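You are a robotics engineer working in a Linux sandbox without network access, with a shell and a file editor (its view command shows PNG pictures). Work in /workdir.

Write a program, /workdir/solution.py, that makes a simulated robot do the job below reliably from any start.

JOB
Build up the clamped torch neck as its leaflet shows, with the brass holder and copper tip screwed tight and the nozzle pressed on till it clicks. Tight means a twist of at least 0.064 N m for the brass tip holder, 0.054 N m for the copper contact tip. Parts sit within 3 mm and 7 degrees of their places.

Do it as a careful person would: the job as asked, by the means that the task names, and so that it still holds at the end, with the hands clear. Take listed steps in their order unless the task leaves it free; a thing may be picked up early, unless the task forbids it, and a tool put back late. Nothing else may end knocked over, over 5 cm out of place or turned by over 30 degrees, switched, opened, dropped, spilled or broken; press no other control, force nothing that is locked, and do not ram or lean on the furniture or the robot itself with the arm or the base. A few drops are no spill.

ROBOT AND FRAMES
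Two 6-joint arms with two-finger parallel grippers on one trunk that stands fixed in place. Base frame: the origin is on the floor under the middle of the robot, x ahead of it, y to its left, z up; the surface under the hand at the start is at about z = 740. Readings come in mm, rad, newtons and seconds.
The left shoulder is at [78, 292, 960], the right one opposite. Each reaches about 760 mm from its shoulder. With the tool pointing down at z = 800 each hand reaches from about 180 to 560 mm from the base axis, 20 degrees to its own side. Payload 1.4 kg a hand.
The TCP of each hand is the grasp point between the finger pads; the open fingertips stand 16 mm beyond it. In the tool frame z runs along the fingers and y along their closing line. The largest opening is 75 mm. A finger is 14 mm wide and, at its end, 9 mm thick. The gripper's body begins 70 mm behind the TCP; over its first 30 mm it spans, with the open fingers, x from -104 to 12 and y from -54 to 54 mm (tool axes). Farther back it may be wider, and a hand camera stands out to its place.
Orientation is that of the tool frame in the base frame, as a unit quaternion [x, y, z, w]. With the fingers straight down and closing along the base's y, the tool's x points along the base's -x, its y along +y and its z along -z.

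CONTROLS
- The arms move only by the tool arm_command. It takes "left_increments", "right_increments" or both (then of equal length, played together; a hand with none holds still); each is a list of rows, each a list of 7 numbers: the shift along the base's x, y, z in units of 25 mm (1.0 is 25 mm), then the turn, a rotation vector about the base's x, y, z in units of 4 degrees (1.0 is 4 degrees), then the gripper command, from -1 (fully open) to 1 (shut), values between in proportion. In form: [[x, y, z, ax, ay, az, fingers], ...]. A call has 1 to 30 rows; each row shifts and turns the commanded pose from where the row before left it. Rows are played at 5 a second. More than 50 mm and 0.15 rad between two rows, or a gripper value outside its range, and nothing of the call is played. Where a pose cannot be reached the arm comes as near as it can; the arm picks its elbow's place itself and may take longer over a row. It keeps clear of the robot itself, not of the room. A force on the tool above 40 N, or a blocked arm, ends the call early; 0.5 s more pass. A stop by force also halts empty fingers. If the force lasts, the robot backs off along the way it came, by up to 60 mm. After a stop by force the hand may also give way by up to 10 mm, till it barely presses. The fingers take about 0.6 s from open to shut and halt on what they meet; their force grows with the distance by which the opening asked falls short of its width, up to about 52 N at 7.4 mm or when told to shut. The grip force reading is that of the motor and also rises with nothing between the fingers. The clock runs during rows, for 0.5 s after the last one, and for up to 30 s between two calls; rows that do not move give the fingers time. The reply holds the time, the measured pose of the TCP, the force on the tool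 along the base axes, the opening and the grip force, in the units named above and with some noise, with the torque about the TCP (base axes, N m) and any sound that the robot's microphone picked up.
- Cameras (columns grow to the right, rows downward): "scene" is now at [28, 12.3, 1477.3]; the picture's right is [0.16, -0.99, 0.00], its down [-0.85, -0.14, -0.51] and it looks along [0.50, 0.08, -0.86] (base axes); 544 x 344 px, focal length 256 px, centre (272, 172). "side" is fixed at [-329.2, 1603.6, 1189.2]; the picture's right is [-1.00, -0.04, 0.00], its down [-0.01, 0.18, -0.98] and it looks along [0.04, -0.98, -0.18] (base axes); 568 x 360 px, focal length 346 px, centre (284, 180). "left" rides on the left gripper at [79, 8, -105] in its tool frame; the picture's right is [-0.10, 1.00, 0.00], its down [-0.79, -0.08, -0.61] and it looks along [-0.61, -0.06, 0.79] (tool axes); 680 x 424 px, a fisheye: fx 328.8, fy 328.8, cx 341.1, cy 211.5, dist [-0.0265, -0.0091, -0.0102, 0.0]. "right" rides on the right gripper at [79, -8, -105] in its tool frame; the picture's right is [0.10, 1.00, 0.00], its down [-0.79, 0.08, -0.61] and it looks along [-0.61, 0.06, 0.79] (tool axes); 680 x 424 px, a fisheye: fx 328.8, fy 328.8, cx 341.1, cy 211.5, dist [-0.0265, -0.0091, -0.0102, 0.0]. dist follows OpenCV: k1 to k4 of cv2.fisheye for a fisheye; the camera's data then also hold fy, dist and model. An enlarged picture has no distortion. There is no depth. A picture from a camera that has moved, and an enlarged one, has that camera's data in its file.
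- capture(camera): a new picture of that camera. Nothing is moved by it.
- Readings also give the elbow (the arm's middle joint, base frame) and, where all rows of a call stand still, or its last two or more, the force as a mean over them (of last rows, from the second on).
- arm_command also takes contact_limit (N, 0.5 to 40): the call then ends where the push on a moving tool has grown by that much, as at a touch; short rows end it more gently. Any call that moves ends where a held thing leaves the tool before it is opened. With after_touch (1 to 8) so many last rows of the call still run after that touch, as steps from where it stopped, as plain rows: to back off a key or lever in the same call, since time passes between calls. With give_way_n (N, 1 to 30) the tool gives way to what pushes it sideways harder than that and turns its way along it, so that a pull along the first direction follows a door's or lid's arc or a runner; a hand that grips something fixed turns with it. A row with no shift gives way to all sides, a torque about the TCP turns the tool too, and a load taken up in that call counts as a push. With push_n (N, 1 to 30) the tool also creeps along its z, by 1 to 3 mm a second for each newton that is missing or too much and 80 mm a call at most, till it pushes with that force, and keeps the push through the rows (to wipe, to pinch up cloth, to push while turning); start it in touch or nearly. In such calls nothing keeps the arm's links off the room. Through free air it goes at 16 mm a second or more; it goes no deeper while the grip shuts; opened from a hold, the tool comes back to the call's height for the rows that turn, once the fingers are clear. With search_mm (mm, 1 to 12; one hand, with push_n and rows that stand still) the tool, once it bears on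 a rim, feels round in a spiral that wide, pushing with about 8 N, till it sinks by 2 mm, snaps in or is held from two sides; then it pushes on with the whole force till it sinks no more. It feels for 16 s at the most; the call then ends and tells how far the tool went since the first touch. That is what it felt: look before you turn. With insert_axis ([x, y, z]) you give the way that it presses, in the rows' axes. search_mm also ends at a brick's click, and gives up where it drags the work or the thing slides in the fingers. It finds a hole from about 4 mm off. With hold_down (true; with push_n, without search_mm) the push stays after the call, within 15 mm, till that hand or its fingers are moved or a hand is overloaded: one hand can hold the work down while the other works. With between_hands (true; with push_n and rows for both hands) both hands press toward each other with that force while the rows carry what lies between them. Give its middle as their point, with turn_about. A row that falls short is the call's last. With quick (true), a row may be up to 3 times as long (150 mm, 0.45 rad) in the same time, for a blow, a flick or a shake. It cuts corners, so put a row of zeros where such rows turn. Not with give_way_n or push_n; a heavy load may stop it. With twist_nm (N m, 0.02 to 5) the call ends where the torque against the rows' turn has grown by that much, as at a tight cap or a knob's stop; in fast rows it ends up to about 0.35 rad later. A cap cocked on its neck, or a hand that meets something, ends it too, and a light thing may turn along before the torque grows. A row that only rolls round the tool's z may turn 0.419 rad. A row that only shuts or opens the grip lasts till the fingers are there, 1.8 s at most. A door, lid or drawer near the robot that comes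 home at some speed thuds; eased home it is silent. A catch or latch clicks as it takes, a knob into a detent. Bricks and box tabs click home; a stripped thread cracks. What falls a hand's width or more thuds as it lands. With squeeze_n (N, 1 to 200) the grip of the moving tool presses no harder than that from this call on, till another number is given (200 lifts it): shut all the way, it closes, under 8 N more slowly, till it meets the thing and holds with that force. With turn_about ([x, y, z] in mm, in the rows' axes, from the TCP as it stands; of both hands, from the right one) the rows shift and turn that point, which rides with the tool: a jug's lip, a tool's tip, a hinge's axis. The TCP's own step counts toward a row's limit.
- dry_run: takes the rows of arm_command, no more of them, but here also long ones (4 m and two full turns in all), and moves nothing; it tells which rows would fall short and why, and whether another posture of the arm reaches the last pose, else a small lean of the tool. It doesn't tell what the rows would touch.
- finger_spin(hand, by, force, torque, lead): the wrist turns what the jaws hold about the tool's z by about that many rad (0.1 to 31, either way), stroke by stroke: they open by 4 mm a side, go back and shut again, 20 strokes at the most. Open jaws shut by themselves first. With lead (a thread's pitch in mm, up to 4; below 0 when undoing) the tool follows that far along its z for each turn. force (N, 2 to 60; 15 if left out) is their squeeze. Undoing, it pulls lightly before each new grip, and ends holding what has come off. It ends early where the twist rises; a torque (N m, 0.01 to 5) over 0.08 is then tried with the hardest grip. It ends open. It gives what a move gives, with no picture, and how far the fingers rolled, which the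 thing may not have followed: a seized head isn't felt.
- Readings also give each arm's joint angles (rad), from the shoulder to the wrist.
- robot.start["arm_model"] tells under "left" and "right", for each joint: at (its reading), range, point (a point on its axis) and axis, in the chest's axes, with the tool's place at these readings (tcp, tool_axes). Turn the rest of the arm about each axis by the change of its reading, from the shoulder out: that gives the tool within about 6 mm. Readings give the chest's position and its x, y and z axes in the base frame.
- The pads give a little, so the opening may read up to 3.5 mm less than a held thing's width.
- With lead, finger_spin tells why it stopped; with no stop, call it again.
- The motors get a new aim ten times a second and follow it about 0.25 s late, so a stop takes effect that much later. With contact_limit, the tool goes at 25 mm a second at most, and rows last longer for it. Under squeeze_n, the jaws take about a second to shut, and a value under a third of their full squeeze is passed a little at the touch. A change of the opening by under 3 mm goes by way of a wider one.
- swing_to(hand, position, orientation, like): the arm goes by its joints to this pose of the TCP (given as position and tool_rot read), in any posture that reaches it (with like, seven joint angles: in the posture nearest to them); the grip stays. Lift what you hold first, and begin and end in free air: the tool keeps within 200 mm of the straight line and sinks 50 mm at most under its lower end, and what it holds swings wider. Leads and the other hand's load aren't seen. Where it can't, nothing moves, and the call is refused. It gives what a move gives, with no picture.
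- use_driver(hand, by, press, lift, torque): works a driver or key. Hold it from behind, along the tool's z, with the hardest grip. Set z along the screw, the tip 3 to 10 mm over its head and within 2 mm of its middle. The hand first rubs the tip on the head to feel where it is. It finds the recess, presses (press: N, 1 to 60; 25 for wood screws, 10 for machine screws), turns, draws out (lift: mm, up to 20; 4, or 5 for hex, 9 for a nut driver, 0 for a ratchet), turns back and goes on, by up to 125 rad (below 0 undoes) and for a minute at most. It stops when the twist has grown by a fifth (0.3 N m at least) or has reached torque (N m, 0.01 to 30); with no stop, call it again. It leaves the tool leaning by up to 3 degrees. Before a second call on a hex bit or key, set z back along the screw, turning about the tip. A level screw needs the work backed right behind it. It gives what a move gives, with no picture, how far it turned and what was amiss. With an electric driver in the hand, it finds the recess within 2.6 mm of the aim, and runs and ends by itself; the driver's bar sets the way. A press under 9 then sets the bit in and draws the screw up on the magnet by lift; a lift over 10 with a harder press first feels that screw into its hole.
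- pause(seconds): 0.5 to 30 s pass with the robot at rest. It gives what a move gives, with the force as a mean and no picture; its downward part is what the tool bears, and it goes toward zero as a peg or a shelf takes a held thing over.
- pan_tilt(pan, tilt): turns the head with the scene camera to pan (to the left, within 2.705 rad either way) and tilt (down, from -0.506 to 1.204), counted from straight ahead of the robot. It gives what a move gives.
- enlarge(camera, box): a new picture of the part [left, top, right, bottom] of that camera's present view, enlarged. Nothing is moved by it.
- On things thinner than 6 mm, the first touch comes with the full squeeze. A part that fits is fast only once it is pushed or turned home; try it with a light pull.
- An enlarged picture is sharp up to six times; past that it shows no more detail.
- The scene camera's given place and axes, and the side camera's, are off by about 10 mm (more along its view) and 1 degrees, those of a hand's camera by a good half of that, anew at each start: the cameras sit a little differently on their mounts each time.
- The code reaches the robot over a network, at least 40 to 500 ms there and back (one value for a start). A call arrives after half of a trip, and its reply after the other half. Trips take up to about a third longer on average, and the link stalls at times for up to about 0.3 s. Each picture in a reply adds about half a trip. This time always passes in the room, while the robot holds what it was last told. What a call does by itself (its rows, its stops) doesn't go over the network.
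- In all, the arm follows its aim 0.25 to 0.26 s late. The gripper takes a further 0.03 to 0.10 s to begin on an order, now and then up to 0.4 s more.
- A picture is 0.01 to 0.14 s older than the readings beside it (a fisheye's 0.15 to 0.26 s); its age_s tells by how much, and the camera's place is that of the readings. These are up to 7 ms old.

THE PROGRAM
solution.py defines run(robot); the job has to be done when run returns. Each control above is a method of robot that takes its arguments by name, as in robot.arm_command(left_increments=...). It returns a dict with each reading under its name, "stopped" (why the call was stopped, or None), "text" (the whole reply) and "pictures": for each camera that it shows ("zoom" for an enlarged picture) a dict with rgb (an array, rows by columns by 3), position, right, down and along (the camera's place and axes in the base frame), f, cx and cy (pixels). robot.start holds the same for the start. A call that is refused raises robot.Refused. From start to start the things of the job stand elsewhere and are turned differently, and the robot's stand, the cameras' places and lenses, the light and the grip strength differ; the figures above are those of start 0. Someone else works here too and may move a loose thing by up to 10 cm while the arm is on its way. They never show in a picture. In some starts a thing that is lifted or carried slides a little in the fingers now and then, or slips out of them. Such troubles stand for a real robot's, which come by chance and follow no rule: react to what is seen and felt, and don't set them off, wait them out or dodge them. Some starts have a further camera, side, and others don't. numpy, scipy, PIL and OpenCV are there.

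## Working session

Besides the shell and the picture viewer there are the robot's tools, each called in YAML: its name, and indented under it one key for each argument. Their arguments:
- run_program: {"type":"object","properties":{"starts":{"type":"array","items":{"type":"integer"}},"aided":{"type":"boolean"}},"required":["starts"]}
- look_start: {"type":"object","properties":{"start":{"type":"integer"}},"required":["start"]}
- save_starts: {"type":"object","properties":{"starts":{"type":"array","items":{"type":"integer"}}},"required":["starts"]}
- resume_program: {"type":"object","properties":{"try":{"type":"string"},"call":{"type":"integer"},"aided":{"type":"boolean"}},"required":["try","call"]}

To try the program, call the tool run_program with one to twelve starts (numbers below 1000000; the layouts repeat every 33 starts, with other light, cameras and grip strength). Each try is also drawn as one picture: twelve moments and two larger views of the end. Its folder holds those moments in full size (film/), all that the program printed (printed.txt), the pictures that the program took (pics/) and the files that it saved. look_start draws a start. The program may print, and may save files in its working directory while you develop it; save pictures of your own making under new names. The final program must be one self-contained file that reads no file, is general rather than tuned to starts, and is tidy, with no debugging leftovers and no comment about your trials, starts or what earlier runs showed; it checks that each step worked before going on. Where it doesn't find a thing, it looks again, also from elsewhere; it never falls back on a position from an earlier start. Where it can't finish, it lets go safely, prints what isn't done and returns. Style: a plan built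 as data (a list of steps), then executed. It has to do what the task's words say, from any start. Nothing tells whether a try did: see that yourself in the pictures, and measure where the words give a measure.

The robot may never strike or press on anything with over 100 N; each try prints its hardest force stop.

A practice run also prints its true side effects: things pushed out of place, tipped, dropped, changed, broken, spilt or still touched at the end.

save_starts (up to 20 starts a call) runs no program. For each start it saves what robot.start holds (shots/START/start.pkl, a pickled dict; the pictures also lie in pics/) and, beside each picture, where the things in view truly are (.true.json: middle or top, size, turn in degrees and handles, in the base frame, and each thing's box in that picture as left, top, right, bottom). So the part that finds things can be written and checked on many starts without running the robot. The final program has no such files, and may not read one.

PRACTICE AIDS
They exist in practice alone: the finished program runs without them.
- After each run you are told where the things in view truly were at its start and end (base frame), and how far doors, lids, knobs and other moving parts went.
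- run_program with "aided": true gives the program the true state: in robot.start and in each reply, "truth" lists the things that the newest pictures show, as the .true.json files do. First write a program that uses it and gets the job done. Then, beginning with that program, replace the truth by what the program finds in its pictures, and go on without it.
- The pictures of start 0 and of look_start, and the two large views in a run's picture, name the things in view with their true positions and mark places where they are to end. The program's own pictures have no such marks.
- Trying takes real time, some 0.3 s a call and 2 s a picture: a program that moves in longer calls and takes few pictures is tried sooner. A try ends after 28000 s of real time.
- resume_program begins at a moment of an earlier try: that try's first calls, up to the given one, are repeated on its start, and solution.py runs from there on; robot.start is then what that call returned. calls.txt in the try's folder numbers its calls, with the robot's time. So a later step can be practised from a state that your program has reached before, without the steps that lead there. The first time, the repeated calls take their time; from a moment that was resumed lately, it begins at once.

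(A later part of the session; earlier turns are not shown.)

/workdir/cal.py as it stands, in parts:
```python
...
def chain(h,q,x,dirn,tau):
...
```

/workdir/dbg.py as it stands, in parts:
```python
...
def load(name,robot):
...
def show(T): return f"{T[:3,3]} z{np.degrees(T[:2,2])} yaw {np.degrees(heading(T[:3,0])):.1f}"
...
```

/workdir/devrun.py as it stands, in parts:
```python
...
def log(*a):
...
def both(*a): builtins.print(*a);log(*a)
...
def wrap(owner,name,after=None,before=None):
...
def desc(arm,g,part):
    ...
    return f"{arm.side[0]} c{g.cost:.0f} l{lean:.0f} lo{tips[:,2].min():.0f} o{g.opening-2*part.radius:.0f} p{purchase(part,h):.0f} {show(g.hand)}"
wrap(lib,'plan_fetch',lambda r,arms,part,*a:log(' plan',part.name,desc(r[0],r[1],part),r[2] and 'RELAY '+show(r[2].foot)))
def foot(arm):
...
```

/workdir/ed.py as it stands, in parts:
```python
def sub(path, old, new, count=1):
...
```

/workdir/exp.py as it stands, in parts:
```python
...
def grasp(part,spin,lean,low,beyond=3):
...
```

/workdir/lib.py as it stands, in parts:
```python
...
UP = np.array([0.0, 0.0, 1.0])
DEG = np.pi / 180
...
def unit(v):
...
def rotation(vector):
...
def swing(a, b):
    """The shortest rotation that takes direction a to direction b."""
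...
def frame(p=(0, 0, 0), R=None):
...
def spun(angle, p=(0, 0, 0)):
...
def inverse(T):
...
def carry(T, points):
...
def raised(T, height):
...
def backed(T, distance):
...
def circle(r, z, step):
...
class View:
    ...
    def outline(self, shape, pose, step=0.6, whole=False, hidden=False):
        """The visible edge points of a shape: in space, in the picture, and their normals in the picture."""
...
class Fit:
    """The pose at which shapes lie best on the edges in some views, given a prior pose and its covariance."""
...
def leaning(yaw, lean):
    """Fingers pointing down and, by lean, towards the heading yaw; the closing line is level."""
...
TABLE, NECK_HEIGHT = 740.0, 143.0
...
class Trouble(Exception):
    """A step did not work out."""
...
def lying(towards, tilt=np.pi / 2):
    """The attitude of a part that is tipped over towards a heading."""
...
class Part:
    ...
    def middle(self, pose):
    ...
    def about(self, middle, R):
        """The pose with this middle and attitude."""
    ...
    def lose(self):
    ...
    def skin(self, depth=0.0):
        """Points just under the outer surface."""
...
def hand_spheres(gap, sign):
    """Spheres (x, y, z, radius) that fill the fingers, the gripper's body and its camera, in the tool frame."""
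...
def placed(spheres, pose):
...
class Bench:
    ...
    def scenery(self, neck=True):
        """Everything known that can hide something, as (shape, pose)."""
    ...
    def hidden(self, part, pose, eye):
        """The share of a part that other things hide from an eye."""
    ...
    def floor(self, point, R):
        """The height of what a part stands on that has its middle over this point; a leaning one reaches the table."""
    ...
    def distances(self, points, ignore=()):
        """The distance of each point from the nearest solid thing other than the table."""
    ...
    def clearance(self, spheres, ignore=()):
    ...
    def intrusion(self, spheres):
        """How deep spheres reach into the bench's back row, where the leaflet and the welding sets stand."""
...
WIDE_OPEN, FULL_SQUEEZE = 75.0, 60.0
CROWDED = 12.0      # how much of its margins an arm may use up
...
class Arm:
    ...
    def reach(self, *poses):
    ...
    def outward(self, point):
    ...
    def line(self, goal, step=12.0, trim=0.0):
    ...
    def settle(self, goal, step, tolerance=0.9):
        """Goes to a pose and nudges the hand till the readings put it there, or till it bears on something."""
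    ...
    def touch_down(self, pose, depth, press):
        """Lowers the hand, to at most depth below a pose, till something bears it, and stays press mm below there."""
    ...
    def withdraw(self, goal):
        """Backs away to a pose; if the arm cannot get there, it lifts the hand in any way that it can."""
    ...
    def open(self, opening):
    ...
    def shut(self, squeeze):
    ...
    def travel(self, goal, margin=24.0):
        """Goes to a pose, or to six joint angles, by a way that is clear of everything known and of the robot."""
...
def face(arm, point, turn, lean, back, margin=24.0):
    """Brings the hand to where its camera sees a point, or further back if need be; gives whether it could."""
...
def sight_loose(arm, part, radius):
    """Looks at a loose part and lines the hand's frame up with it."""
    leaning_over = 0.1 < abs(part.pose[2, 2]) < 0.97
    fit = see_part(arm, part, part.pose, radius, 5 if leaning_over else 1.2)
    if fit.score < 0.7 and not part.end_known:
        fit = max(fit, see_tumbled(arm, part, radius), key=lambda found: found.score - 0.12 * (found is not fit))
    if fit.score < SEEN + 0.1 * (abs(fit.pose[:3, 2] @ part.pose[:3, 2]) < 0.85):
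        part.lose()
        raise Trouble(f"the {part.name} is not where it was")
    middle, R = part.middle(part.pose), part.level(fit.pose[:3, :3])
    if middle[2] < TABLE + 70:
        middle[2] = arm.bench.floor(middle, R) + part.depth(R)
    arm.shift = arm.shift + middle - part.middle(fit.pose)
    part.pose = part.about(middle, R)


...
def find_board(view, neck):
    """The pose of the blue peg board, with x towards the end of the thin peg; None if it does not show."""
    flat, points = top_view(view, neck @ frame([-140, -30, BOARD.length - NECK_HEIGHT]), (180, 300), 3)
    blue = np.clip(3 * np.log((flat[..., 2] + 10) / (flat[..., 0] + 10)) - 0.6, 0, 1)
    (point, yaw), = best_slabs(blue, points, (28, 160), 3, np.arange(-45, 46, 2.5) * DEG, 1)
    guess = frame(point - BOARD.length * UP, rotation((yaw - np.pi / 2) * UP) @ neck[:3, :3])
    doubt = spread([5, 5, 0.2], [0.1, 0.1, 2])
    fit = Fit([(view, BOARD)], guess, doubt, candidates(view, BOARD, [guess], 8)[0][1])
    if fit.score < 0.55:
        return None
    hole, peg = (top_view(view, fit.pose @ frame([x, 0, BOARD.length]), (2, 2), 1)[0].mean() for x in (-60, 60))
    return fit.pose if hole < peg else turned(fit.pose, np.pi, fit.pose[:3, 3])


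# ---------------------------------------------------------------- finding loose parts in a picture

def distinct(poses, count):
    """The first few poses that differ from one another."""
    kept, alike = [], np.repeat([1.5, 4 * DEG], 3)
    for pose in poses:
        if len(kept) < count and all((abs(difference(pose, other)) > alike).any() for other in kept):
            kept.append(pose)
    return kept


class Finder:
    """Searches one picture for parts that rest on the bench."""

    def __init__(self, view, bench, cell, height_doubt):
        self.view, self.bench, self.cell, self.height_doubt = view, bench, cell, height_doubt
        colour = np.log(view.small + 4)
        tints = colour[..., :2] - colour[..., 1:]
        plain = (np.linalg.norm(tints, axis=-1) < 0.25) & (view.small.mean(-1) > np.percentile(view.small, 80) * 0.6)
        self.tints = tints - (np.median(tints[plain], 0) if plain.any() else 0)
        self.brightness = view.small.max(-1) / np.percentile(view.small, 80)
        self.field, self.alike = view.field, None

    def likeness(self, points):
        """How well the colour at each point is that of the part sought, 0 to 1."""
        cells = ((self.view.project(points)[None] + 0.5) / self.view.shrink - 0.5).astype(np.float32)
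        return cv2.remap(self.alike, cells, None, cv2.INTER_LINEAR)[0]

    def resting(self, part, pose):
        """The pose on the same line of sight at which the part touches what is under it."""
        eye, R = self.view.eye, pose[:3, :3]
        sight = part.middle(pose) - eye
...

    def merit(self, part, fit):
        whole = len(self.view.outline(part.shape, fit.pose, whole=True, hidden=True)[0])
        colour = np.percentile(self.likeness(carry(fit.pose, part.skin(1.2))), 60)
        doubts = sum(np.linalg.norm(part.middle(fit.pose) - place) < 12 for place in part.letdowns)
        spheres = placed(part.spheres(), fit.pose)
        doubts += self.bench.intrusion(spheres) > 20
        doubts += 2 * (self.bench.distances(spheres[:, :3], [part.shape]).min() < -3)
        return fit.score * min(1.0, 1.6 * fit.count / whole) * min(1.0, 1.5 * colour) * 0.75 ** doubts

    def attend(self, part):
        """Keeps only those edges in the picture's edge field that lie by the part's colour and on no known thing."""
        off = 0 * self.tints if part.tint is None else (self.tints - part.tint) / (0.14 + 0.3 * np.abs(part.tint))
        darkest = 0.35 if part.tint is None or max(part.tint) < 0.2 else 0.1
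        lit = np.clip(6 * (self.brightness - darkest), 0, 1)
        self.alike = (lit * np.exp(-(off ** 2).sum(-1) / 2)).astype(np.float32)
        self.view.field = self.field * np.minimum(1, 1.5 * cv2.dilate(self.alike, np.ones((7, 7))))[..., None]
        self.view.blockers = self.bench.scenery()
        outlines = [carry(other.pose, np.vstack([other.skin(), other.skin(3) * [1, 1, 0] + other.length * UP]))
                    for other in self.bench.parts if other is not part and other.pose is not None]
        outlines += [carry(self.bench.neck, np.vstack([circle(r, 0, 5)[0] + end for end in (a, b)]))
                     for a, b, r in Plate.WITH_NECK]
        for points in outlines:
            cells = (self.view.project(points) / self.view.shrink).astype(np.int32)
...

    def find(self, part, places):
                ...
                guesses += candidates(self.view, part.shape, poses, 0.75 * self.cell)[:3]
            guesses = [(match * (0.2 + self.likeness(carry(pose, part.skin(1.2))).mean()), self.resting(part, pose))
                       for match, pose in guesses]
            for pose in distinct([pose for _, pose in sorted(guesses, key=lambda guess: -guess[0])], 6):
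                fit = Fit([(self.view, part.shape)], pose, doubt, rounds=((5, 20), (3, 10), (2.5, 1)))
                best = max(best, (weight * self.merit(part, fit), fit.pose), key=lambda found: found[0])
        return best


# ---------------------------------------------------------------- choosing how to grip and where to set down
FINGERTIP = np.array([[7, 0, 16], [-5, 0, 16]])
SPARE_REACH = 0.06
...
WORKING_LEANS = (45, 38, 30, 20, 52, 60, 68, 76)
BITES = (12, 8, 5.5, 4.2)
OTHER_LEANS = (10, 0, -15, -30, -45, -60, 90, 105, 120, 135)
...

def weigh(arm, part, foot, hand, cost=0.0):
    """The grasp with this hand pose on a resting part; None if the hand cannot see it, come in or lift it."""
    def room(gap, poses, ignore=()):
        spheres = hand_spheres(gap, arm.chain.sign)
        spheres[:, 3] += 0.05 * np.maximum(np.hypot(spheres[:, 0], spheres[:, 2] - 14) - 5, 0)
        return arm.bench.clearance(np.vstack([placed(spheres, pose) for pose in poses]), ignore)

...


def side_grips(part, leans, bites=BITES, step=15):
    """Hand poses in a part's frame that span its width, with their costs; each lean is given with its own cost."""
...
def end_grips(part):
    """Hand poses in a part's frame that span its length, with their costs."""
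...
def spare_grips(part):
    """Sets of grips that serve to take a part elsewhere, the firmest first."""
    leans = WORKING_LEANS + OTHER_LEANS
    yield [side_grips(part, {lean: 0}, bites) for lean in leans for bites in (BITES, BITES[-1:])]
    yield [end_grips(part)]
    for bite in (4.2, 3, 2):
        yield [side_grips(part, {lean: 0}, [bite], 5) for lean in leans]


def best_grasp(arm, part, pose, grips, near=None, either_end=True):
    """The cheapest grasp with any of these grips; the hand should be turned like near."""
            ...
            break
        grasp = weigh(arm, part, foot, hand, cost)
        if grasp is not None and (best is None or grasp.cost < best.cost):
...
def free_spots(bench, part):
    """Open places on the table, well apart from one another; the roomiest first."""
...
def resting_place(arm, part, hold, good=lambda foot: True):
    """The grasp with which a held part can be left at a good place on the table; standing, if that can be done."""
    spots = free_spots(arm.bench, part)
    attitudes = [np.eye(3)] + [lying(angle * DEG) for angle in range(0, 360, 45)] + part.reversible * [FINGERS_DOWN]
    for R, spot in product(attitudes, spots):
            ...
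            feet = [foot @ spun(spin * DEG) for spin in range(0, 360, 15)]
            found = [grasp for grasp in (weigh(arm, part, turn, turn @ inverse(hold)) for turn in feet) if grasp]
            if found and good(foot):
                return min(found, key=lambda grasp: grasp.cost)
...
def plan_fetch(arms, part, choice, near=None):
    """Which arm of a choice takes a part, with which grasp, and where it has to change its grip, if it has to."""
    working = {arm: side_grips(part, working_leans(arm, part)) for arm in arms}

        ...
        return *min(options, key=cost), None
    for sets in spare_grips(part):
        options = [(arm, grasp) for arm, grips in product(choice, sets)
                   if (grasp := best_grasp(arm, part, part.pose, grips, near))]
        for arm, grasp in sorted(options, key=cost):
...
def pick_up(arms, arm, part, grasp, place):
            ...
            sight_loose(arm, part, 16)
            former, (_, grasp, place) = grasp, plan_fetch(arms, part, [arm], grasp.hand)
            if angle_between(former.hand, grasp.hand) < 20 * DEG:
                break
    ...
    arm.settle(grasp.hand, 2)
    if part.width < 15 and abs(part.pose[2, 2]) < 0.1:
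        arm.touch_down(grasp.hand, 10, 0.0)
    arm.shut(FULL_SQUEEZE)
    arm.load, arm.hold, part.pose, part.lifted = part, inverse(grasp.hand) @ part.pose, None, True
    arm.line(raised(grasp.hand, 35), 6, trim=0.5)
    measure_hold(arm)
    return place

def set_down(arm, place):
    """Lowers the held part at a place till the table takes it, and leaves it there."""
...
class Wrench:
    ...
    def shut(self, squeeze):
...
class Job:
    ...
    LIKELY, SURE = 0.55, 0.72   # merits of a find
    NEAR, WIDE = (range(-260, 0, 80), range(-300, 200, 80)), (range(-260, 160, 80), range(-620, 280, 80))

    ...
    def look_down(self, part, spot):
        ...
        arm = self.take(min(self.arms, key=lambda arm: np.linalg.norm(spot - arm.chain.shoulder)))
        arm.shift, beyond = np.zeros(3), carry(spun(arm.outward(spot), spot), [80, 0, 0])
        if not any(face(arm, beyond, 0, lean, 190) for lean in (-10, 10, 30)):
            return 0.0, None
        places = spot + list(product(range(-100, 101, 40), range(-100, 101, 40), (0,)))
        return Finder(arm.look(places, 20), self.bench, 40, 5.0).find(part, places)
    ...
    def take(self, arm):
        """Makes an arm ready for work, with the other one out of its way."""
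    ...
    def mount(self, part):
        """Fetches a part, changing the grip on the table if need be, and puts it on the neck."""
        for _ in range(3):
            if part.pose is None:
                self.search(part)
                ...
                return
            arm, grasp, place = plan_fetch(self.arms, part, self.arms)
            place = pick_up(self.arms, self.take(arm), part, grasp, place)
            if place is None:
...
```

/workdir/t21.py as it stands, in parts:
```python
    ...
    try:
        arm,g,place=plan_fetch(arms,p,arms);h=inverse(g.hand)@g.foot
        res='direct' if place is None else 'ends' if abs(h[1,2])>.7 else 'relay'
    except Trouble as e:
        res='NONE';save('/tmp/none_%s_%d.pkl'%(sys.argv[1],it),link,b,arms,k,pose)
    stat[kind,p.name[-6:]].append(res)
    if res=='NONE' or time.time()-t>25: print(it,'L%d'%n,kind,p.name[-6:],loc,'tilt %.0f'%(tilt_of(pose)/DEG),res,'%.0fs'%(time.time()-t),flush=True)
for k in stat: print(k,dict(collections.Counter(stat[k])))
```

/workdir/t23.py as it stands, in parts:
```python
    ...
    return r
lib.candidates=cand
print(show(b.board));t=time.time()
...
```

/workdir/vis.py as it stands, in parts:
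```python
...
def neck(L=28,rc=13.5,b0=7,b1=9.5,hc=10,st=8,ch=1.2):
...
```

```bash
cd /workdir && python - <<'E'
from ed import sub
f='src/i_finder.py'
sub(f,'''        self.field, self.alike = view.field, None
''','''        self.field, self.alike = view.field, None
        self.fingers = [thing for thing in view.blockers if isinstance(thing[0], Fingers)]
''')
sub(f,'''    def merit(self, part, fit):
        whole = len(self.view.outline(part.shape, fit.pose, whole=True, hidden=True)[0])
        colour = np.percentile(self.likeness(carry(fit.pose, part.skin(1.2))), 60)
        doubts = sum(np.linalg.norm(part.middle(fit.pose) - place) < 12 for place in part.letdowns)
        spheres = placed(part.spheres(), fit.pose)
        doubts += self.bench.intrusion(spheres) > 20
        doubts += 2 * (self.bench.distances(spheres[:, :3], [part.shape]).min() < -3)
        return fit.score * min(1.0, 1.6 * fit.count / whole) * min(1.0, 1.5 * colour) * 0.75 ** doubts
''','''    def odds(self, part, pose):
        """Less than 1 in the back row, inside other things, and where the part could not be had before."""
        spheres = placed(part.spheres(), pose)
        doubts = min(2, self.bench.intrusion(spheres) // 20)
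        doubts += 2 * (self.bench.distances(spheres[:, :3], [part.shape]).min() < -3)
        doubts += sum(np.linalg.norm(part.middle(pose) - place) < 12 for place in part.letdowns) / 2
        return 0.75 ** doubts

    def merit(self, part, fit):
        whole = len(self.view.outline(part.shape, fit.pose, whole=True, hidden=True)[0])
        colour = np.percentile(self.likeness(carry(fit.pose, part.skin(1.2))), 60)
        return fit.score * min(1.0, 1.6 * fit.count / whole) * min(1.0, 1.5 * colour) * self.odds(part, fit.pose)
''')
sub(f,"self.view.blockers = self.bench.scenery()","self.view.blockers = self.bench.scenery() + self.fingers")
sub(f,'''            guesses = [(match * (0.2 + self.likeness(carry(pose, part.skin(1.2))).mean()), self.resting(part, pose))
                       for match, pose in guesses]
            for pose in distinct([pose for _, pose in sorted(guesses, key=lambda guess: -guess[0])], 6):
                fit = Fit([(self.view, part.shape)], pose, doubt, rounds=((5, 20), (3, 10), (2.5, 1)))
                best = max(best, (weight * self.merit(part, fit), fit.pose), key=lambda found: found[0])
''','''            guesses = [(match * (0.2 + self.likeness(carry(pose, part.skin(1.2))).mean()), self.resting(part, pose))
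                       for match, pose in guesses]
            guesses.sort(key=lambda guess: -guess[0] * self.odds(part, guess[1]))
            for rank, pose in enumerate(distinct([pose for _, pose in guesses], 14)):
                if rank < 6 or best[0] < 0.7 * weight:
                    fit = Fit([(self.view, part.shape)], pose, doubt, rounds=((5, 20), (3, 10), (2.5, 1)))
                    best = max(best, (weight * self.merit(part, fit), fit.pose), key=lambda found: found[0])
''')
f='src/l_job.py'
sub(f,"range(-260, 160, 80)","range(-260, 80, 80)")
sub(f,'''        arm.shift, beyond = np.zeros(3), carry(spun(arm.outward(spot), spot), [80, 0, 0])
        if not any(face(arm, beyond, 0, lean, 190) for lean in (-10, 10, 30)):
            return 0.0, None
''','''        arm.shift, arm.opening, turn = np.zeros(3), 10.0, arm.random.uniform(-30, 30)
        beyond = carry(spun(arm.outward(spot) + turn * DEG, spot), [80, 0, 0])
        if not any(face(arm, beyond, turn, lean, 190) for lean in (-10, 10, 30)):
            return 0.0, None
''')
f='src/j_grasp.py'
sub(f,'''def weigh(arm, part, foot, hand, cost=0.0):
    """The grasp with this hand pose on a resting part; None if the hand cannot see it, come in or lift it."""
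''','''def weigh(arm, part, foot, hand, cost=0.0, graze=0.0):
    """The grasp with this hand pose on a resting part; None if the hand cannot see it, come in or lift it."""
''')
sub(f,"return arm.bench.clearance(np.vstack([placed(spheres, pose) for pose in poses]), ignore)","return arm.bench.clearance(np.vstack([placed(spheres, pose) for pose in poses]), ignore) + graze")
sub(f,'''    """Sets of grips that serve to take a part elsewhere, the firmest first."""
    leans = WORKING_LEANS + OTHER_LEANS
    yield [side_grips(part, {lean: 0}, bites) for lean in leans for bites in (BITES, BITES[-1:])]
    yield [end_grips(part)]
    for bite in (4.2, 3, 2):
        yield [side_grips(part, {lean: 0}, [bite], 5) for lean in leans]
''','''    """Sets of grips that serve to take a part elsewhere, the firmest first, and how far they may graze things."""
    leans = WORKING_LEANS + OTHER_LEANS
    yield [side_grips(part, {lean: 0}, bites) for lean in leans for bites in (BITES, BITES[-1:])], 0
    yield [end_grips(part)], 0
    for bite, graze in ((4.2, 0), (3, 0), (3, 1.5), (2, 2.5)):
        yield [side_grips(part, {lean: 0}, [bite], 5) for lean in leans], graze
''')
sub(f,"def best_grasp(arm, part, pose, grips, near=None, either_end=True):","def best_grasp(arm, part, pose, grips, near=None, either_end=True, graze=0.0):")
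sub(f,"grasp = weigh(arm, part, foot, hand, cost)","grasp = weigh(arm, part, foot, hand, cost, graze)")
sub(f,"for sets in spare_grips(part):","for sets, graze in spare_grips(part):")
sub(f,"best_grasp(arm, part, part.pose, grips, near))]","best_grasp(arm, part, part.pose, grips, near, graze=graze))]")
sub(f,'''    spots = free_spots(arm.bench, part)
''','''    def roomy(grasp):
        spheres = placed(hand_spheres(grasp.opening, arm.chain.sign), grasp.hand)
        return (arm.bench.distances(spheres[:, :3], [part.shape]) - spheres[:, 3]).min() > 9

    spots = free_spots(arm.bench, part)
''')
sub(f,'''            found = [grasp for grasp in (weigh(arm, part, turn, turn @ inverse(hold)) for turn in feet) if grasp]
''','''            found = [grasp for turn in feet if (grasp := weigh(arm, part, turn, turn @ inverse(hold))) and roomy(grasp)]
''')
f='src/k_work.py'
sub(f,'''    if part.width < 15 and abs(part.pose[2, 2]) < 0.1:
        arm.touch_down(grasp.hand, 10, 0.0)
    arm.shut(FULL_SQUEEZE)
    arm.load, arm.hold, part.pose, part.lifted = part, inverse(grasp.hand) @ part.pose, None, True
    arm.line(raised(grasp.hand, 35), 6, trim=0.5)
''','''    if abs(part.pose[2, 2]) < 0.1 and carry(grasp.hand, FINGERTIP)[:, 2].min() > part.pose[2, 3] - 6:
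        arm.touch_down(grasp.hand, 9, 0.0)
    hand = raised(grasp.hand, arm.pose[2, 3] - grasp.hand[2, 3])
    arm.shut(FULL_SQUEEZE)
    arm.load, arm.hold, part.pose, part.lifted = part, inverse(hand) @ part.pose, None, True
    arm.line(raised(grasp.hand, 35), 6, trim=0.5)
''')
E
./mk.sh && awk 'length>120' lib.py && sed -i 's/^lib.candidates=cand//' t23.py && (python t23.py | tail -22 & python t8.py 0 6 8 9 12 16 18; wait)
```

```text
[375.42 247.96 740.03] z[-0.02 -0.01] yaw -44.3
0.28 score 0.28 662 [253.22 334.45 789.99] [ 0.02 -0.02  1.  ] 1.0
0.30 score 0.30 661 [251.75 332.39 789.96] [ 0.01 -0.01  1.  ] 1.0
0.33 score 0.33 660 [252.21 331.67 790.01] [0.01 0.   1.  ] 1.0
0.34 score 0.34 660 [254.87 333.22 790.01] [-0.01  0.01  1.  ] 1.0
0.31 score 0.31 660 [376.1  244.89 790.05] [-0.01 -0.02  1.  ] 1.0
0.31 score 0.31 660 [376.24 244.91 790.01] [-0.   -0.02  1.  ] 1.0
0.22 score 0.30 659 [416.05 469.68 777.86] [-0.02  0.01  1.  ] 1.0
0.20 score 0.20 662 [447.81 143.47 789.99] [-0. -0.  1.] 1.0
0.17 score 0.17 662 [454.69 136.57 789.96] [-0. -0.  1.] 1.0
0.20 score 0.35 659 [850.72  97.45 777.91] [ 0. -0.  1.] 1.0
0.09 score 0.09 659 [ 582.71 -166.65  778.04] [0. 0. 1.] 1.0
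0.16 score 0.29 439 [1041.64  -95.01  777.96] [-0. -0.  1.] 1.0
0.19 score 0.35 662 [575.92 379.39 777.94] [-0.  0.  1.] 1.0
0.09 score 0.09 661 [223.93 216.19 778.  ] [ 0. -0.  1.] 1.0
0.46 score 0.46 564 [426.26 256.82 753.7 ] [ 0.72 -0.7   0.  ] 1.0
0.90 score 0.90 655 [438.32 247.73 753.47] [-0.78  0.62 -0.  ] 1.0
0.18 score 0.18 412 [490.04 188.3  753.52] [ 0.72 -0.69  0.  ] 1.0
0.41 score 0.41 578 [132.62 415.94 754.1 ] [1.   0.   0.02] 1.0
0.24 score 0.24 552 [139.32 416.49 753.36] [ 0.98 -0.21 -0.  ] 1.0
0.26 score 0.26 579 [436.3  276.08 753.37] [ 0.87 -0.49 -0.  ] 1.0
[374.97 247.35 740.04] z[-0.02 -0.01] yaw -44.5 28.39894962310791
0 | 0.98   1   1  -0 t 0/ 0 | 0.95   0  -1   0 t 0/ 0 | 0.85   1  -1  -0 t 0/ 0 | 0.87   0   1   0 t 1/ 0 | 0.87   1   0   0 t 1/ 0 4.6s
6 | 0.80  -0  -1   0 t44/44 | 0.97   1  -2   0 t 0/ 0 | 0.87   1  -0   0 t 0/ 0 | 0.95  -0   1   0 t 0/ 0 | 0.90   0  -0  -0 t 1/ 0 4.5s
8 | 0.81   0  -1   1 t37/37 | 1.00   1  -1  -0 t 0/ 0 | 0.87   1  -2   0 t 0/ 0 | 0.92   2  -1   0 t 0/ 0 | 0.68   1  -1  -0 t91/90 28.6s
9 | 0.98   1  -1  -0 t 0/ 0 | 0.94   1  -1  -0 t 0/ 0 | 0.96   0  -2   0 t 0/ 0 | 0.89   1  -1  -0 t 0/ 0 | 0.94   1  -1   0 t 0/ 0 2.0s
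12 | 1.00   1  -1  -0 t 1/ 0 | 0.95  -0  -1   0 t 0/ 0 | 0.91   1  -2  -0 t90/90 | 0.94   1  -2   0 t 0/ 0 | 0.89   1  -2   0 t 0/ 0 5.4s
16 | 0.99   0   0  -0 t 0/ 0 | 0.71  -1   1  -0 t 0/ 0 | 0.97   1   1   0 t 0/ 0 | 0.87  -0  -0  -0 t 0/ 0 | 0.89  -0   1   0 t 0/ 0 3.1s
18 | 0.99   0   0   0 t 0/ 0 | 0.94   1   0  -0 t 0/ 0 | 0.83   0  -1  -0 t90/90 | 0.95   1  -0   0 t 0/ 0 | 0.90  -0  -2   0 t 1/ 0 3.8s
```

```bash
cd /workdir && cat > t25.py <<'E'
from dbg import *
import time,collections
link,job,n=load('runs/049_start31/step99.pkl',None);b=job.bench;part=b.parts[3];arm=job.arms[0]
rng=np.random.default_rng(0)
for k in range(4):
    part.letdowns=[];part.tried=[];arm.shift=np.zeros(3);t=time.time()
    part.pose=part.about(np.array([436.86,248.13,753.5])+k*np.r_[rng.normal(0,.5,2),0],lying(np.arctan2(.63,-.78)+k*rng.normal(0,.005)))
    try:
        a,g,pl=plan_fetch(job.arms,part,job.arms);print(a.side,g.cost,show(g.hand),carry(g.hand,FINGERTIP)[:,2],pl and show(pl.foot),time.time()-t)
    except Trouble as e: print(e,time.time()-t)
E
(python t25.py > o1.txt & timeout 500 python t21.py 5 40 board,plate,on,any > o2.txt; wait); cat o1.txt o2.txt
```

```text
left 12.248062303065714 [445.17 243.03 767.8 ] z[ 19.57 -21.36] yaw 144.0 [750.51 756.49] [291.3  161.53 753.5 ] z[40.51 40.51] yaw 135.0 9.697102308273315
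left 11.597238728715093 [445.23 242.77 767.8 ] z[ 19.61 -21.33] yaw 144.1 [750.51 756.49] [291.3  161.53 753.5 ] z[40.51 40.51] yaw 135.0 10.838059902191162
left 6.315991571693146 [445.64 242.95 766.86] z[ 22.16 -18.16] yaw 140.7 [749.5 755.5] [291.3  161.53 753.5 ] z[40.51 40.51] yaw 135.0 13.478111743927002
left 7.238457268119896 [443.27 242.1  767.8 ] z[ 19.58 -21.35] yaw 144.0 [750.51 756.49] [291.3  161.53 753.5 ] z[40.51 40.51] yaw 135.0 9.762165307998657
1 L11 board holder [-68.   8.] tilt 90 NONE 7s
10 L17 on r ring [-26.  -9.] tilt 0 NONE 15s
11 L8 on holder [6. 5.] tilt 90 NONE 26s
13 L11 on ct tip [  3. -36.] tilt 90 NONE 12s
17 L10 any ffuser [  8. -58.] tilt 0 NONE 38s
23 L3 board ct tip [ -44. -168.] tilt 90 NONE 3s
32 L8 on ffuser [5. 2.] tilt 90 NONE 26s
33 L1 on ct tip [-18. -23.] tilt 90 NONE 9s
35 L17 any r ring [ -8. -23.] tilt 90 NONE 15s
('board', 'r ring') {'relay': 1, 'direct': 1}
('board', 'holder') {'NONE': 1, 'ends': 1}
('board', 'ffuser') {'ends': 2}
('board', 'ct tip') {'ends': 1, 'NONE': 1}
('board', 'nozzle') {'relay': 1, 'direct': 1}
('plate', 'r ring') {'direct': 2}
('plate', 'holder') {'relay': 1, 'ends': 1}
('plate', 'ffuser') {'relay': 1, 'direct': 1}
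('plate', 'ct tip') {'ends': 1, 'relay': 1}
('plate', 'nozzle') {'direct': 2}
('on', 'r ring') {'NONE': 1, 'direct': 1}
('on', 'holder') {'NONE': 1, 'relay': 1}
('on', 'ffuser') {'direct': 1, 'NONE': 1}
('on', 'ct tip') {'NONE': 2}
('on', 'nozzle') {'direct': 1, 'relay': 1}
('any', 'r ring') {'relay': 1, 'NONE': 1}
('any', 'holder') {'direct': 2}
('any', 'ffuser') {'NONE': 1, 'relay': 1}
('any', 'ct tip') {'direct': 1, 'relay': 1}
('any', 'nozzle') {'direct': 2}
```

```bash
cd /workdir && python - <<'E'
from ed import sub
f='src/j_grasp.py'
sub(f,'''    """Which arm of a choice takes a part, with which grasp, and where it has to change its grip, if it has to."""
''','''    """Which arm of a choice takes a part, with which grasp, and where it changes its grip if it has to; or None."""
''')
sub(f,'''    part.lose()
    raise Trouble(f"no grip has been found for the {part.name}")
''','''    return None


def free_ways(bench, part):
    """Level shifts that take a resting part past everything to where it has more room, the best first."""
    body, found = placed(part.spheres(), part.pose), []

    def room(shift):
        return (bench.distances(body[:, :3] + shift, [part.shape]) - body[:, 3]).min()

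    for way, length in product(circle(1, 0, 0.25)[2], (30, 60, 90)):
        if min(room(way * step) for step in range(5, length + 1, 5)) > min(room(0), 0) - 1:
            rolling = np.linalg.norm(np.cross(way, part.pose[:3, 2])) * (abs(part.pose[2, 2]) < 0.1)
            depth = carry(inverse(bench.neck), part.middle(part.pose) + way * length)[0]
            found.append((min(room(way * length), 15) - length / 15 - 6 * rolling - max(depth, -100) / 5, way * length))
    return [shift for _, shift in sorted(found, key=lambda item: -item[0])]


def plan_push(arms, part):
    """For a part that cannot be gripped: an arm, where its shut fingers start, and the shift that pushes it clear."""
    bench, middle, R = arms[0].bench, part.middle(part.pose), part.pose[:3, :3]
    for shift in free_ways(bench, part):
        behind = middle - unit(shift) * (part.depth(swing(shift, UP) @ R) + 11) + (4 - part.depth(R)) * UP
        for arm, lean, turn in product(arms, (30, 45, 10, 60, 75), (0, 30, -30, 60, -60, 90, -90)):
            attitude, spheres = leaning(arm.outward(middle) + turn * DEG, lean * DEG), hand_spheres(2, arm.chain.sign)
            start = frame(behind - min(FINGERTIP @ attitude.T, key=lambda tip: tip[2]), attitude)
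            coming, pushing = ([backed(start, back) for back in (36, 24, 12, 0)],
                               [frame(shift * share) @ start for share in np.linspace(0.2, 1, 5)])
            if (all(bench.clearance(placed(spheres, pose), [part.shape]) > 0.5 for pose in coming + pushing)
                    and all(bench.clearance(placed(spheres, pose)) > 0.5 for pose in coming)
                    and arm.reach(*coming, *pushing) > SPARE_REACH and max(map(arm.crowding, coming)) < CROWDED
                    and bench.hidden(part, part.pose, (coming[0] @ arm.mount)[:3, 3]) < 0.6):
                return arm, start, shift
    part.lose()
    raise Trouble(f"the {part.name} can be neither gripped nor pushed clear")
''')
f='src/k_work.py'
sub(f,'''            former, (_, grasp, place) = grasp, plan_fetch(arms, part, [arm], grasp.hand)
''','''            fetch = plan_fetch(arms, part, [arm], grasp.hand)
            if fetch is None:
                raise Trouble(f"the {arm.side} hand finds no grip on the {part.name}")
            former, (_, grasp, place) = grasp, fetch
''')
sub(f,'''def set_down(arm, place):''','''def push_clear(arm, part, start, shift):
    """Pushes a part along the bench with the shut fingertips; it has to be looked for after that."""
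    arm.shift, arm.opening = np.zeros(3), 24.0
    arm.travel(backed(start, 36))
    sight_loose(arm, part, 16)
    arm.open(2)
    arm.line(backed(start, 5), 3, trim=0.5)
    arm.settle(start, 2)
    part.pose = None
    arm.line(frame(shift) @ arm.aim, 2)
    arm.withdraw(backed(frame(-6 * unit(shift)) @ arm.aim, 45))


def set_down(arm, place):''')
f='src/l_job.py'
sub(f,'''        """Fetches a part, changing the grip on the table if need be, and puts it on the neck."""
        for _ in range(3):
''','''        """Fetches a part, pushing it clear or changing the grip on the table if need be, and puts it on the neck."""
        for _ in range(4):
''')
sub(f,'''            arm, grasp, place = plan_fetch(self.arms, part, self.arms)
            place''','''            fetch = plan_fetch(self.arms, part, self.arms)
            if fetch is None:
                arm, start, shift = plan_push(self.arms, part)
                push_clear(self.take(arm), part, start, shift)
                continue
            arm, grasp, place = fetch
            place''')
sub('devrun.py',"wrap(lib,'plan_fetch',lambda r,arms,part,*a:log(' plan',part.name,desc(r[0],r[1],part),r[2] and 'RELAY '+show(r[2].foot)))",
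"wrap(lib,'plan_fetch',lambda r,arms,part,*a:log(' plan',part.name,r and desc(r[0],r[1],part),r and r[2] and 'RELAY '+show(r[2].foot),'at',carry(inverse(arms[0].bench.neck),part.middle(part.pose)).round()))\nwrap(lib,'plan_push',lambda r,arms,part:both(' plan PUSH',part.name,r[0].side,show(r[1]),r[2]))")
sub('t21.py','''        arm,g,place=plan_fetch(arms,p,arms);h=inverse(g.hand)@g.foot
        res='direct' if place is None else 'ends' if abs(h[1,2])>.7 else 'relay'
''','''        r=plan_fetch(arms,p,arms)
        if r:
            arm,g,place=r;h=inverse(g.hand)@g.foot
            res='direct' if place is None else 'ends' if abs(h[1,2])>.7 else 'relay'
        else:
            arm,start,shift=plan_push(arms,p);m=p.middle(pose)+shift;m[2]=b.floor(m,pose[:3,:3])+p.depth(pose[:3,:3]);p.pose=p.about(m,pose[:3,:3])
            res='PUSH+' if plan_fetch(arms,p,arms) else 'PUSH-';print(res,shift@b.neck[:3,:3],show(start))
''')
sub('t21.py',"if res=='NONE' or","if res[0] in 'NP' or")
E
./mk.sh && awk 'length>120' lib.py; rm -f /tmp/none_*; (timeout 560 python t21.py 6 30 on > o1.txt & timeout 560 python t21.py 5 40 board,plate,on,any > o2.txt; wait); cat o1.txt; grep -v "^('" o2.txt
```

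```text
0 L10 on r ring [-15. -32.] tilt 90 NONE 22s
1 L11 on holder [-4. -9.] tilt 90 NONE 21s
5 L17 on r ring [-9. -3.] tilt 90 NONE 16s
9 L19 on nozzle [3. 7.] tilt 90 NONE 11s
10 L14 on r ring [  9. -49.] tilt 90 NONE 20s
11 L15 on holder [-25. -39.] tilt 90 NONE 39s
12 L2 on ffuser [  5. -13.] tilt 90 NONE 29s
13 L11 on ct tip [-20. -26.] tilt 0 NONE 26s
14 L3 on nozzle [ -4. -30.] tilt 90 NONE 13s
15 L18 on r ring [ -6. -36.] tilt 0 NONE 17s
17 L16 on ffuser [3. 5.] tilt 90 NONE 19s
18 L14 on ct tip [-22.  12.] tilt 0 NONE 21s
20 L16 on r ring [  3. -45.] tilt 0 NONE 16s
21 L15 on holder [-13. -46.] tilt 90 NONE 17s
23 L15 on ct tip [-6. 13.] tilt 90 NONE 10s
27 L3 on ffuser [-11. -34.] tilt 90 NONE 17s
28 L18 on ct tip [-7. -3.] tilt 90 NONE 11s
('on', 'r ring') {'NONE': 5, 'direct': 1}
('on', 'holder') {'NONE': 3, 'direct': 1, 'relay': 2}
('on', 'ffuser') {'direct': 2, 'NONE': 3, 'relay': 1}
('on', 'ct tip') {'relay': 2, 'NONE': 4}
('on', 'nozzle') {'direct': 2, 'NONE': 2, 'relay': 2}
1 L11 board holder [-68.   8.] tilt 90 NONE 9s
10 L17 on r ring [-26.  -9.] tilt 0 NONE 21s
11 L8 on holder [6. 5.] tilt 90 NONE 20s
13 L11 on ct tip [  3. -36.] tilt 90 NONE 28s
17 L10 any ffuser [  8. -58.] tilt 0 NONE 41s
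23 L3 board ct tip [ -44. -168.] tilt 90 NONE 4s
32 L8 on ffuser [5. 2.] tilt 90 NONE 20s
33 L1 on ct tip [-18. -23.] tilt 90 NONE 12s
35 L17 any r ring [ -8. -23.] tilt 90 NONE 15s
```

```bash
cd /workdir && cat > t27.py <<'E'
from dbg import *
import collections,sys
for f in sorted(glob.glob('/tmp/none_*.pkl'))[:int(sys.argv[1])]:
    link,bench,arms,k,pose=load(f,None);part=bench.parts[k];part.pose=pose;C=collections.Counter()
    middle,R=part.middle(pose),pose[:3,:3];W=free_ways(bench,part);who=collections.Counter()
    for shift in W[:12]:
        behind = middle - unit(shift) * (part.depth(swing(shift, UP) @ R) + 11) + (4 - part.depth(R)) * UP
        for arm, lean, turn in product(arms, (30, 45, 10, 60, 75), (0, 30, -30, 60, -60, 90, -90)):
            attitude, spheres = leaning(arm.outward(middle) + turn * DEG, lean * DEG), hand_spheres(2, arm.chain.sign)
            start = frame(behind - min(FINGERTIP @ attitude.T, key=lambda tip: tip[2]), attitude)
            coming, pushing = ([backed(start, back) for back in (36, 24, 12, 0)],[frame(shift * share) @ start for share in np.linspace(0.2, 1, 5)])
            if arm.reach(*coming, *pushing) <= SPARE_REACH: C['reach']+=1;continue
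            S=placed(spheres,start);d=np.minimum(bench.distances(S[:,:3],[part.shape]),S[:,2]-TABLE)-S[:,3]
            if d.min()<=.5: C['start']+=1;who['finger' if d.argmin()<80 else 'body' if d.argmin()<120 else 'cam',lean]+=1;continue
            if not all(bench.clearance(placed(spheres, pose), [part.shape]) > 0.5 for pose in coming + pushing): C['way']+=1;continue
            if not all(bench.clearance(placed(spheres, pose)) > 0.5 for pose in coming): C['part']+=1;continue
            if max(map(arm.crowding, coming)) >= CROWDED: C['crowd']+=1;continue
            if bench.hidden(part, part.pose, (coming[0] @ arm.mount)[:3, 3]) >= 0.6: C['hidden']+=1;continue
            C['ok']+=1
    print(f[5:],part.name[-6:],carry(inverse(bench.neck),middle)[:2].round(),len(W),W and (W[0]@bench.neck[:3,:3])[:2].round(),dict(C),who.most_common(5))
print(len(hand_spheres(2,1)))
E
python t27.py 14
```

```text
none_5_1.pkl holder [-68.   8.] 21 [ 4. 90.] {'reach': 426, 'start': 414} [(('cam', 75), 120), (('cam', 60), 106), (('finger', 45), 79), (('finger', 30), 66), (('cam', 45), 22)]
none_5_10.pkl r ring [-26.  -9.] 44 [-60.   7.] {'start': 439, 'reach': 401} [(('cam', 75), 120), (('finger', 45), 104), (('cam', 60), 98), (('body', 30), 59), (('finger', 30), 23)]
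none_5_11.pkl holder [6. 5.] 49 [-74.  51.] {'start': 417, 'reach': 423} [(('cam', 75), 114), (('cam', 60), 64), (('finger', 45), 56), (('body', 30), 52), (('body', 45), 45)]
none_5_13.pkl ct tip [  3. -36.] 51 [-56.  21.] {'start': 345, 'reach': 495} [(('cam', 75), 102), (('finger', 45), 89), (('finger', 60), 48), (('cam', 60), 47), (('finger', 30), 41)]
none_5_17.pkl ffuser [  8. -58.] 45 [-89.  13.] {'start': 455, 'reach': 385} [(('cam', 75), 119), (('finger', 30), 93), (('finger', 45), 87), (('finger', 60), 84), (('body', 60), 27)]
none_5_23.pkl ct tip [ -44. -168.] 9 [ 19. -57.] {'start': 291, 'reach': 323, 'way': 16} [(('cam', 60), 61), (('cam', 75), 59), (('finger', 30), 57), (('finger', 10), 53), (('finger', 45), 52)]
none_5_32.pkl ffuser [5. 2.] 46 [-71. -55.] {'start': 415, 'reach': 425} [(('cam', 75), 112), (('cam', 60), 64), (('finger', 45), 49), (('body', 45), 48), (('body', 30), 42)]
none_5_33.pkl ct tip [-18. -23.] 50 [-49. -35.] {'start': 381, 'reach': 459} [(('cam', 75), 120), (('cam', 60), 81), (('body', 45), 56), (('body', 30), 40), (('finger', 45), 40)]
none_5_35.pkl r ring [ -8. -23.] 57 [-89. -12.] {'start': 386, 'reach': 454} [(('cam', 75), 120), (('finger', 60), 71), (('finger', 45), 55), (('cam', 60), 46), (('body', 45), 33)]
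none_6_0.pkl r ring [-15. -32.] 54 [-84. -31.] {'start': 469, 'reach': 371} [(('cam', 75), 109), (('finger', 30), 87), (('finger', 45), 87), (('cam', 60), 57), (('finger', 60), 55)]
none_6_1.pkl holder [-4. -9.] 49 [-19.  88.] {'reach': 526, 'start': 314} [(('cam', 75), 108), (('finger', 45), 71), (('cam', 60), 56), (('finger', 60), 37), (('body', 30), 17)]
none_6_10.pkl r ring [  9. -49.] 49 [-89.  10.] {'start': 316, 'reach': 524} [(('cam', 75), 96), (('finger', 45), 71), (('finger', 60), 66), (('finger', 30), 53), (('cam', 60), 30)]
none_6_11.pkl holder [-25. -39.] 49 [-56.  23.] {'start': 552, 'reach': 288} [(('cam', 75), 110), (('finger', 30), 109), (('finger', 45), 109), (('finger', 10), 78), (('cam', 60), 57)]
none_6_12.pkl ffuser [  5. -13.] 52 [-89.  12.] {'start': 334, 'reach': 506} [(('cam', 75), 106), (('finger', 60), 55), (('body', 45), 54), (('finger', 45), 41), (('cam', 60), 29)]
124
```

```bash
cd /workdir && cat > t27.py <<'E'
from dbg import *
import collections,sys,time
for f in sorted(glob.glob('/tmp/none_*.pkl'))[int(sys.argv[1])::2]:
    link,bench,arms,k,pose=load(f,None);part=bench.parts[k];part.pose=pose;C=collections.Counter();t=time.time()
    middle,R=part.middle(pose),pose[:3,:3];W=free_ways(bench,part);ok=[]
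    A=[]
    for arm, lean, turn, roll in product(arms, (35, 45, 55, 20, 0), (0, 25, -25, 50, -50, 75,-75), (0, 45, -45, 90, -90)):
        a=leaning(arm.outward(middle) + turn * DEG, lean * DEG)@rotation(roll*DEG*UP)
        if arm.reach(frame(middle-a[:,2]*16,a))>0: A.append((arm,a,(arm.side[0],lean,turn,roll)))
    for i,shift in enumerate(W):
        behind = middle - unit(shift) * (part.depth(swing(shift, UP) @ R) + 9) + (4 - part.depth(R)) * UP
        for arm,attitude,key in A:
            spheres = hand_spheres(2, arm.chain.sign)
            start = frame(behind - min(FINGERTIP @ attitude.T, key=lambda tip: tip[2]), attitude)
            coming, pushing = ([backed(start, back) for back in (36, 24, 12, 0)],[frame(shift * share) @ start for share in np.linspace(0.2, 1, 5)])
            if bench.clearance(placed(spheres, start))<=.5: C['start']+=1;continue
            if arm.reach(coming[0],start,pushing[-1]) <= SPARE_REACH: C['reach']+=1;continue
            if not all(bench.clearance(placed(spheres, pose), [part.shape]) > 0.5 for pose in coming + pushing): C['way']+=1;continue
            if not all(bench.clearance(placed(spheres, pose)) > 0.5 for pose in coming): C['part']+=1;continue
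            if max(map(arm.crowding, coming)) >= CROWDED: C['crowd']+=1;continue
            if bench.hidden(part, part.pose, (coming[0] @ arm.mount)[:3, 3]) >= 0.6: C['hidden']+=1;continue
            ok.append((i,(shift@bench.neck[:3,:3])[:2].round(),key))
        if ok: break
    print(f[5:],part.name[-6:],carry(inverse(bench.neck),middle)[:2].round(),len(W),len(A),dict(C),ok[:2],'%.0fs'%(time.time()-t),flush=True)
E
(python t27.py 0 > o1.txt & python t27.py 1 > o2.txt; wait); cat o1.txt o2.txt
```

```text
none_5_1.pkl holder [-68.   8.] 21 172 {'start': 3600, 'way': 11, 'reach': 1} [] 4s
none_5_11.pkl holder [6. 5.] 49 185 {'start': 529, 'way': 20, 'reach': 4} [(2, array([-71., -55.]), ('l', 45, -25, -90)), (2, array([-71., -55.]), ('l', 55, -25, -90))] 1s
none_5_17.pkl ffuser [  8. -58.] 45 194 {'start': 8451, 'way': 278, 'reach': 1} [] 11s
none_5_32.pkl ffuser [5. 2.] 46 187 {'start': 1447, 'way': 38, 'reach': 9} [(7, array([-55., -71.]), ('l', 45, 0, -90)), (7, array([-55., -71.]), ('l', 45, -25, -90))] 2s
none_5_35.pkl r ring [ -8. -23.] 57 164 {'start': 797, 'way': 17, 'crowd': 3, 'reach': 2} [(4, array([-73., -53.]), ('r', 45, -25, -90))] 2s
none_6_1.pkl holder [-4. -9.] 49 143 {'start': 559, 'reach': 3, 'way': 9} [(3, array([-48., -36.]), ('l', 45, -25, -90))] 1s
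none_6_11.pkl holder [-25. -39.] 49 232 {'start': 1848, 'way': 4, 'reach': 1} [(7, array([-39., -81.]), ('l', 45, 50, -45)), (7, array([-39., -81.]), ('r', 45, 0, -45))] 3s
none_6_13.pkl ct tip [-20. -26.] 44 161 {'start': 153, 'way': 1, 'reach': 1} [(0, array([-37., -47.]), ('r', 35, -50, -90)), (0, array([-37., -47.]), ('r', 45, -50, -90))] 1s
none_6_15.pkl r ring [ -6. -36.] 48 193 {'start': 4613, 'reach': 6, 'way': 12} [(23, array([ 2., 30.]), ('l', 45, 0, 90))] 6s
none_6_18.pkl ct tip [-22.  12.] 73 134 {'start': 8162, 'way': 1165, 'reach': 455} [] 20s
none_6_21.pkl holder [-13. -46.] 50 216 {'start': 4735, 'way': 15, 'hidden': 1} [(21, array([ -6., -29.]), ('r', 55, 0, -45))] 7s
none_6_27.pkl ffuser [-11. -34.] 45 165 {'start': 2776, 'way': 22, 'reach': 6} [(16, array([-6., 29.]), ('l', 45, 25, 90))] 4s
none_6_5.pkl r ring [-9. -3.] 56 163 {'start': 155, 'way': 6} [(0, array([-84., -33.]), ('l', 45, 0, -90)), (0, array([-84., -33.]), ('l', 45, -25, -90))] 1s
none_5_10.pkl r ring [-26.  -9.] 44 178 {'start': 173, 'crowd': 2, 'way': 1} [(0, array([-60.,   7.]), ('l', 45, -25, -90)), (0, array([-60.,   7.]), ('l', 55, -25, -90))] 1s
none_5_13.pkl ct tip [  3. -36.] 51 157 {'start': 1047, 'way': 46, 'reach': 5} [(6, array([-56., -71.]), ('l', 45, 0, -90))] 2s
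none_5_23.pkl ct tip [ -44. -168.] 9 177 {'start': 1512, 'way': 78, 'crowd': 2, 'reach': 1} [] 3s
none_5_33.pkl ct tip [-18. -23.] 50 171 {'start': 159, 'way': 3, 'reach': 2} [(0, array([-49., -35.]), ('l', 45, 0, -90)), (0, array([-49., -35.]), ('l', 45, 25, -90))] 1s
none_6_0.pkl r ring [-15. -32.] 54 218 {'start': 431, 'way': 4} [(1, array([-74., -51.]), ('l', 45, 0, -90))] 1s
none_6_10.pkl r ring [  9. -49.] 49 147 {'start': 6775, 'way': 386, 'reach': 42} [] 10s
none_6_12.pkl ffuser [  5. -13.] 52 145 {'start': 2547, 'reach': 15, 'crowd': 6, 'way': 40} [(17, array([-26., -54.]), ('l', 45, 0, -90)), (17, array([-26., -54.]), ('l', 55, 0, -90))] 4s
none_6_14.pkl nozzle [ -4. -30.] 13 159 {'start': 1254, 'way': 3, 'crowd': 1, 'reach': 8, 'hidden': 1, 'part': 1} [(7, array([ 9., 29.]), ('l', 45, 0, 90)), (7, array([ 9., 29.]), ('l', 45, 25, 90))] 2s
none_6_17.pkl ffuser [3. 5.] 46 147 {'start': 281, 'way': 10, 'reach': 1} [(1, array([-75., -49.]), ('l', 45, -25, -90)), (1, array([-75., -49.]), ('l', 55, -25, -90))] 1s
none_6_20.pkl r ring [  3. -45.] 48 147 {'start': 6861, 'way': 183, 'reach': 12} [] 10s
none_6_23.pkl ct tip [-6. 13.] 37 218 {'start': 1423, 'way': 63, 'reach': 30, 'crowd': 9} [(6, array([-24., -17.]), ('l', 45, -25, -45))] 3s
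none_6_28.pkl ct tip [-7. -3.] 40 195 {'start': 2791, 'reach': 27, 'way': 104, 'crowd': 2} [(14, array([-6., 29.]), ('l', 45, 0, 90))] 5s
none_6_9.pkl nozzle [3. 7.] 16 124 {'start': 900, 'way': 56, 'reach': 14, 'crowd': 8} [(7, array([ 23., -20.]), ('r', 35, -25, -90)), (7, array([ 23., -20.]), ('r', 45, -25, -90))] 3s
```

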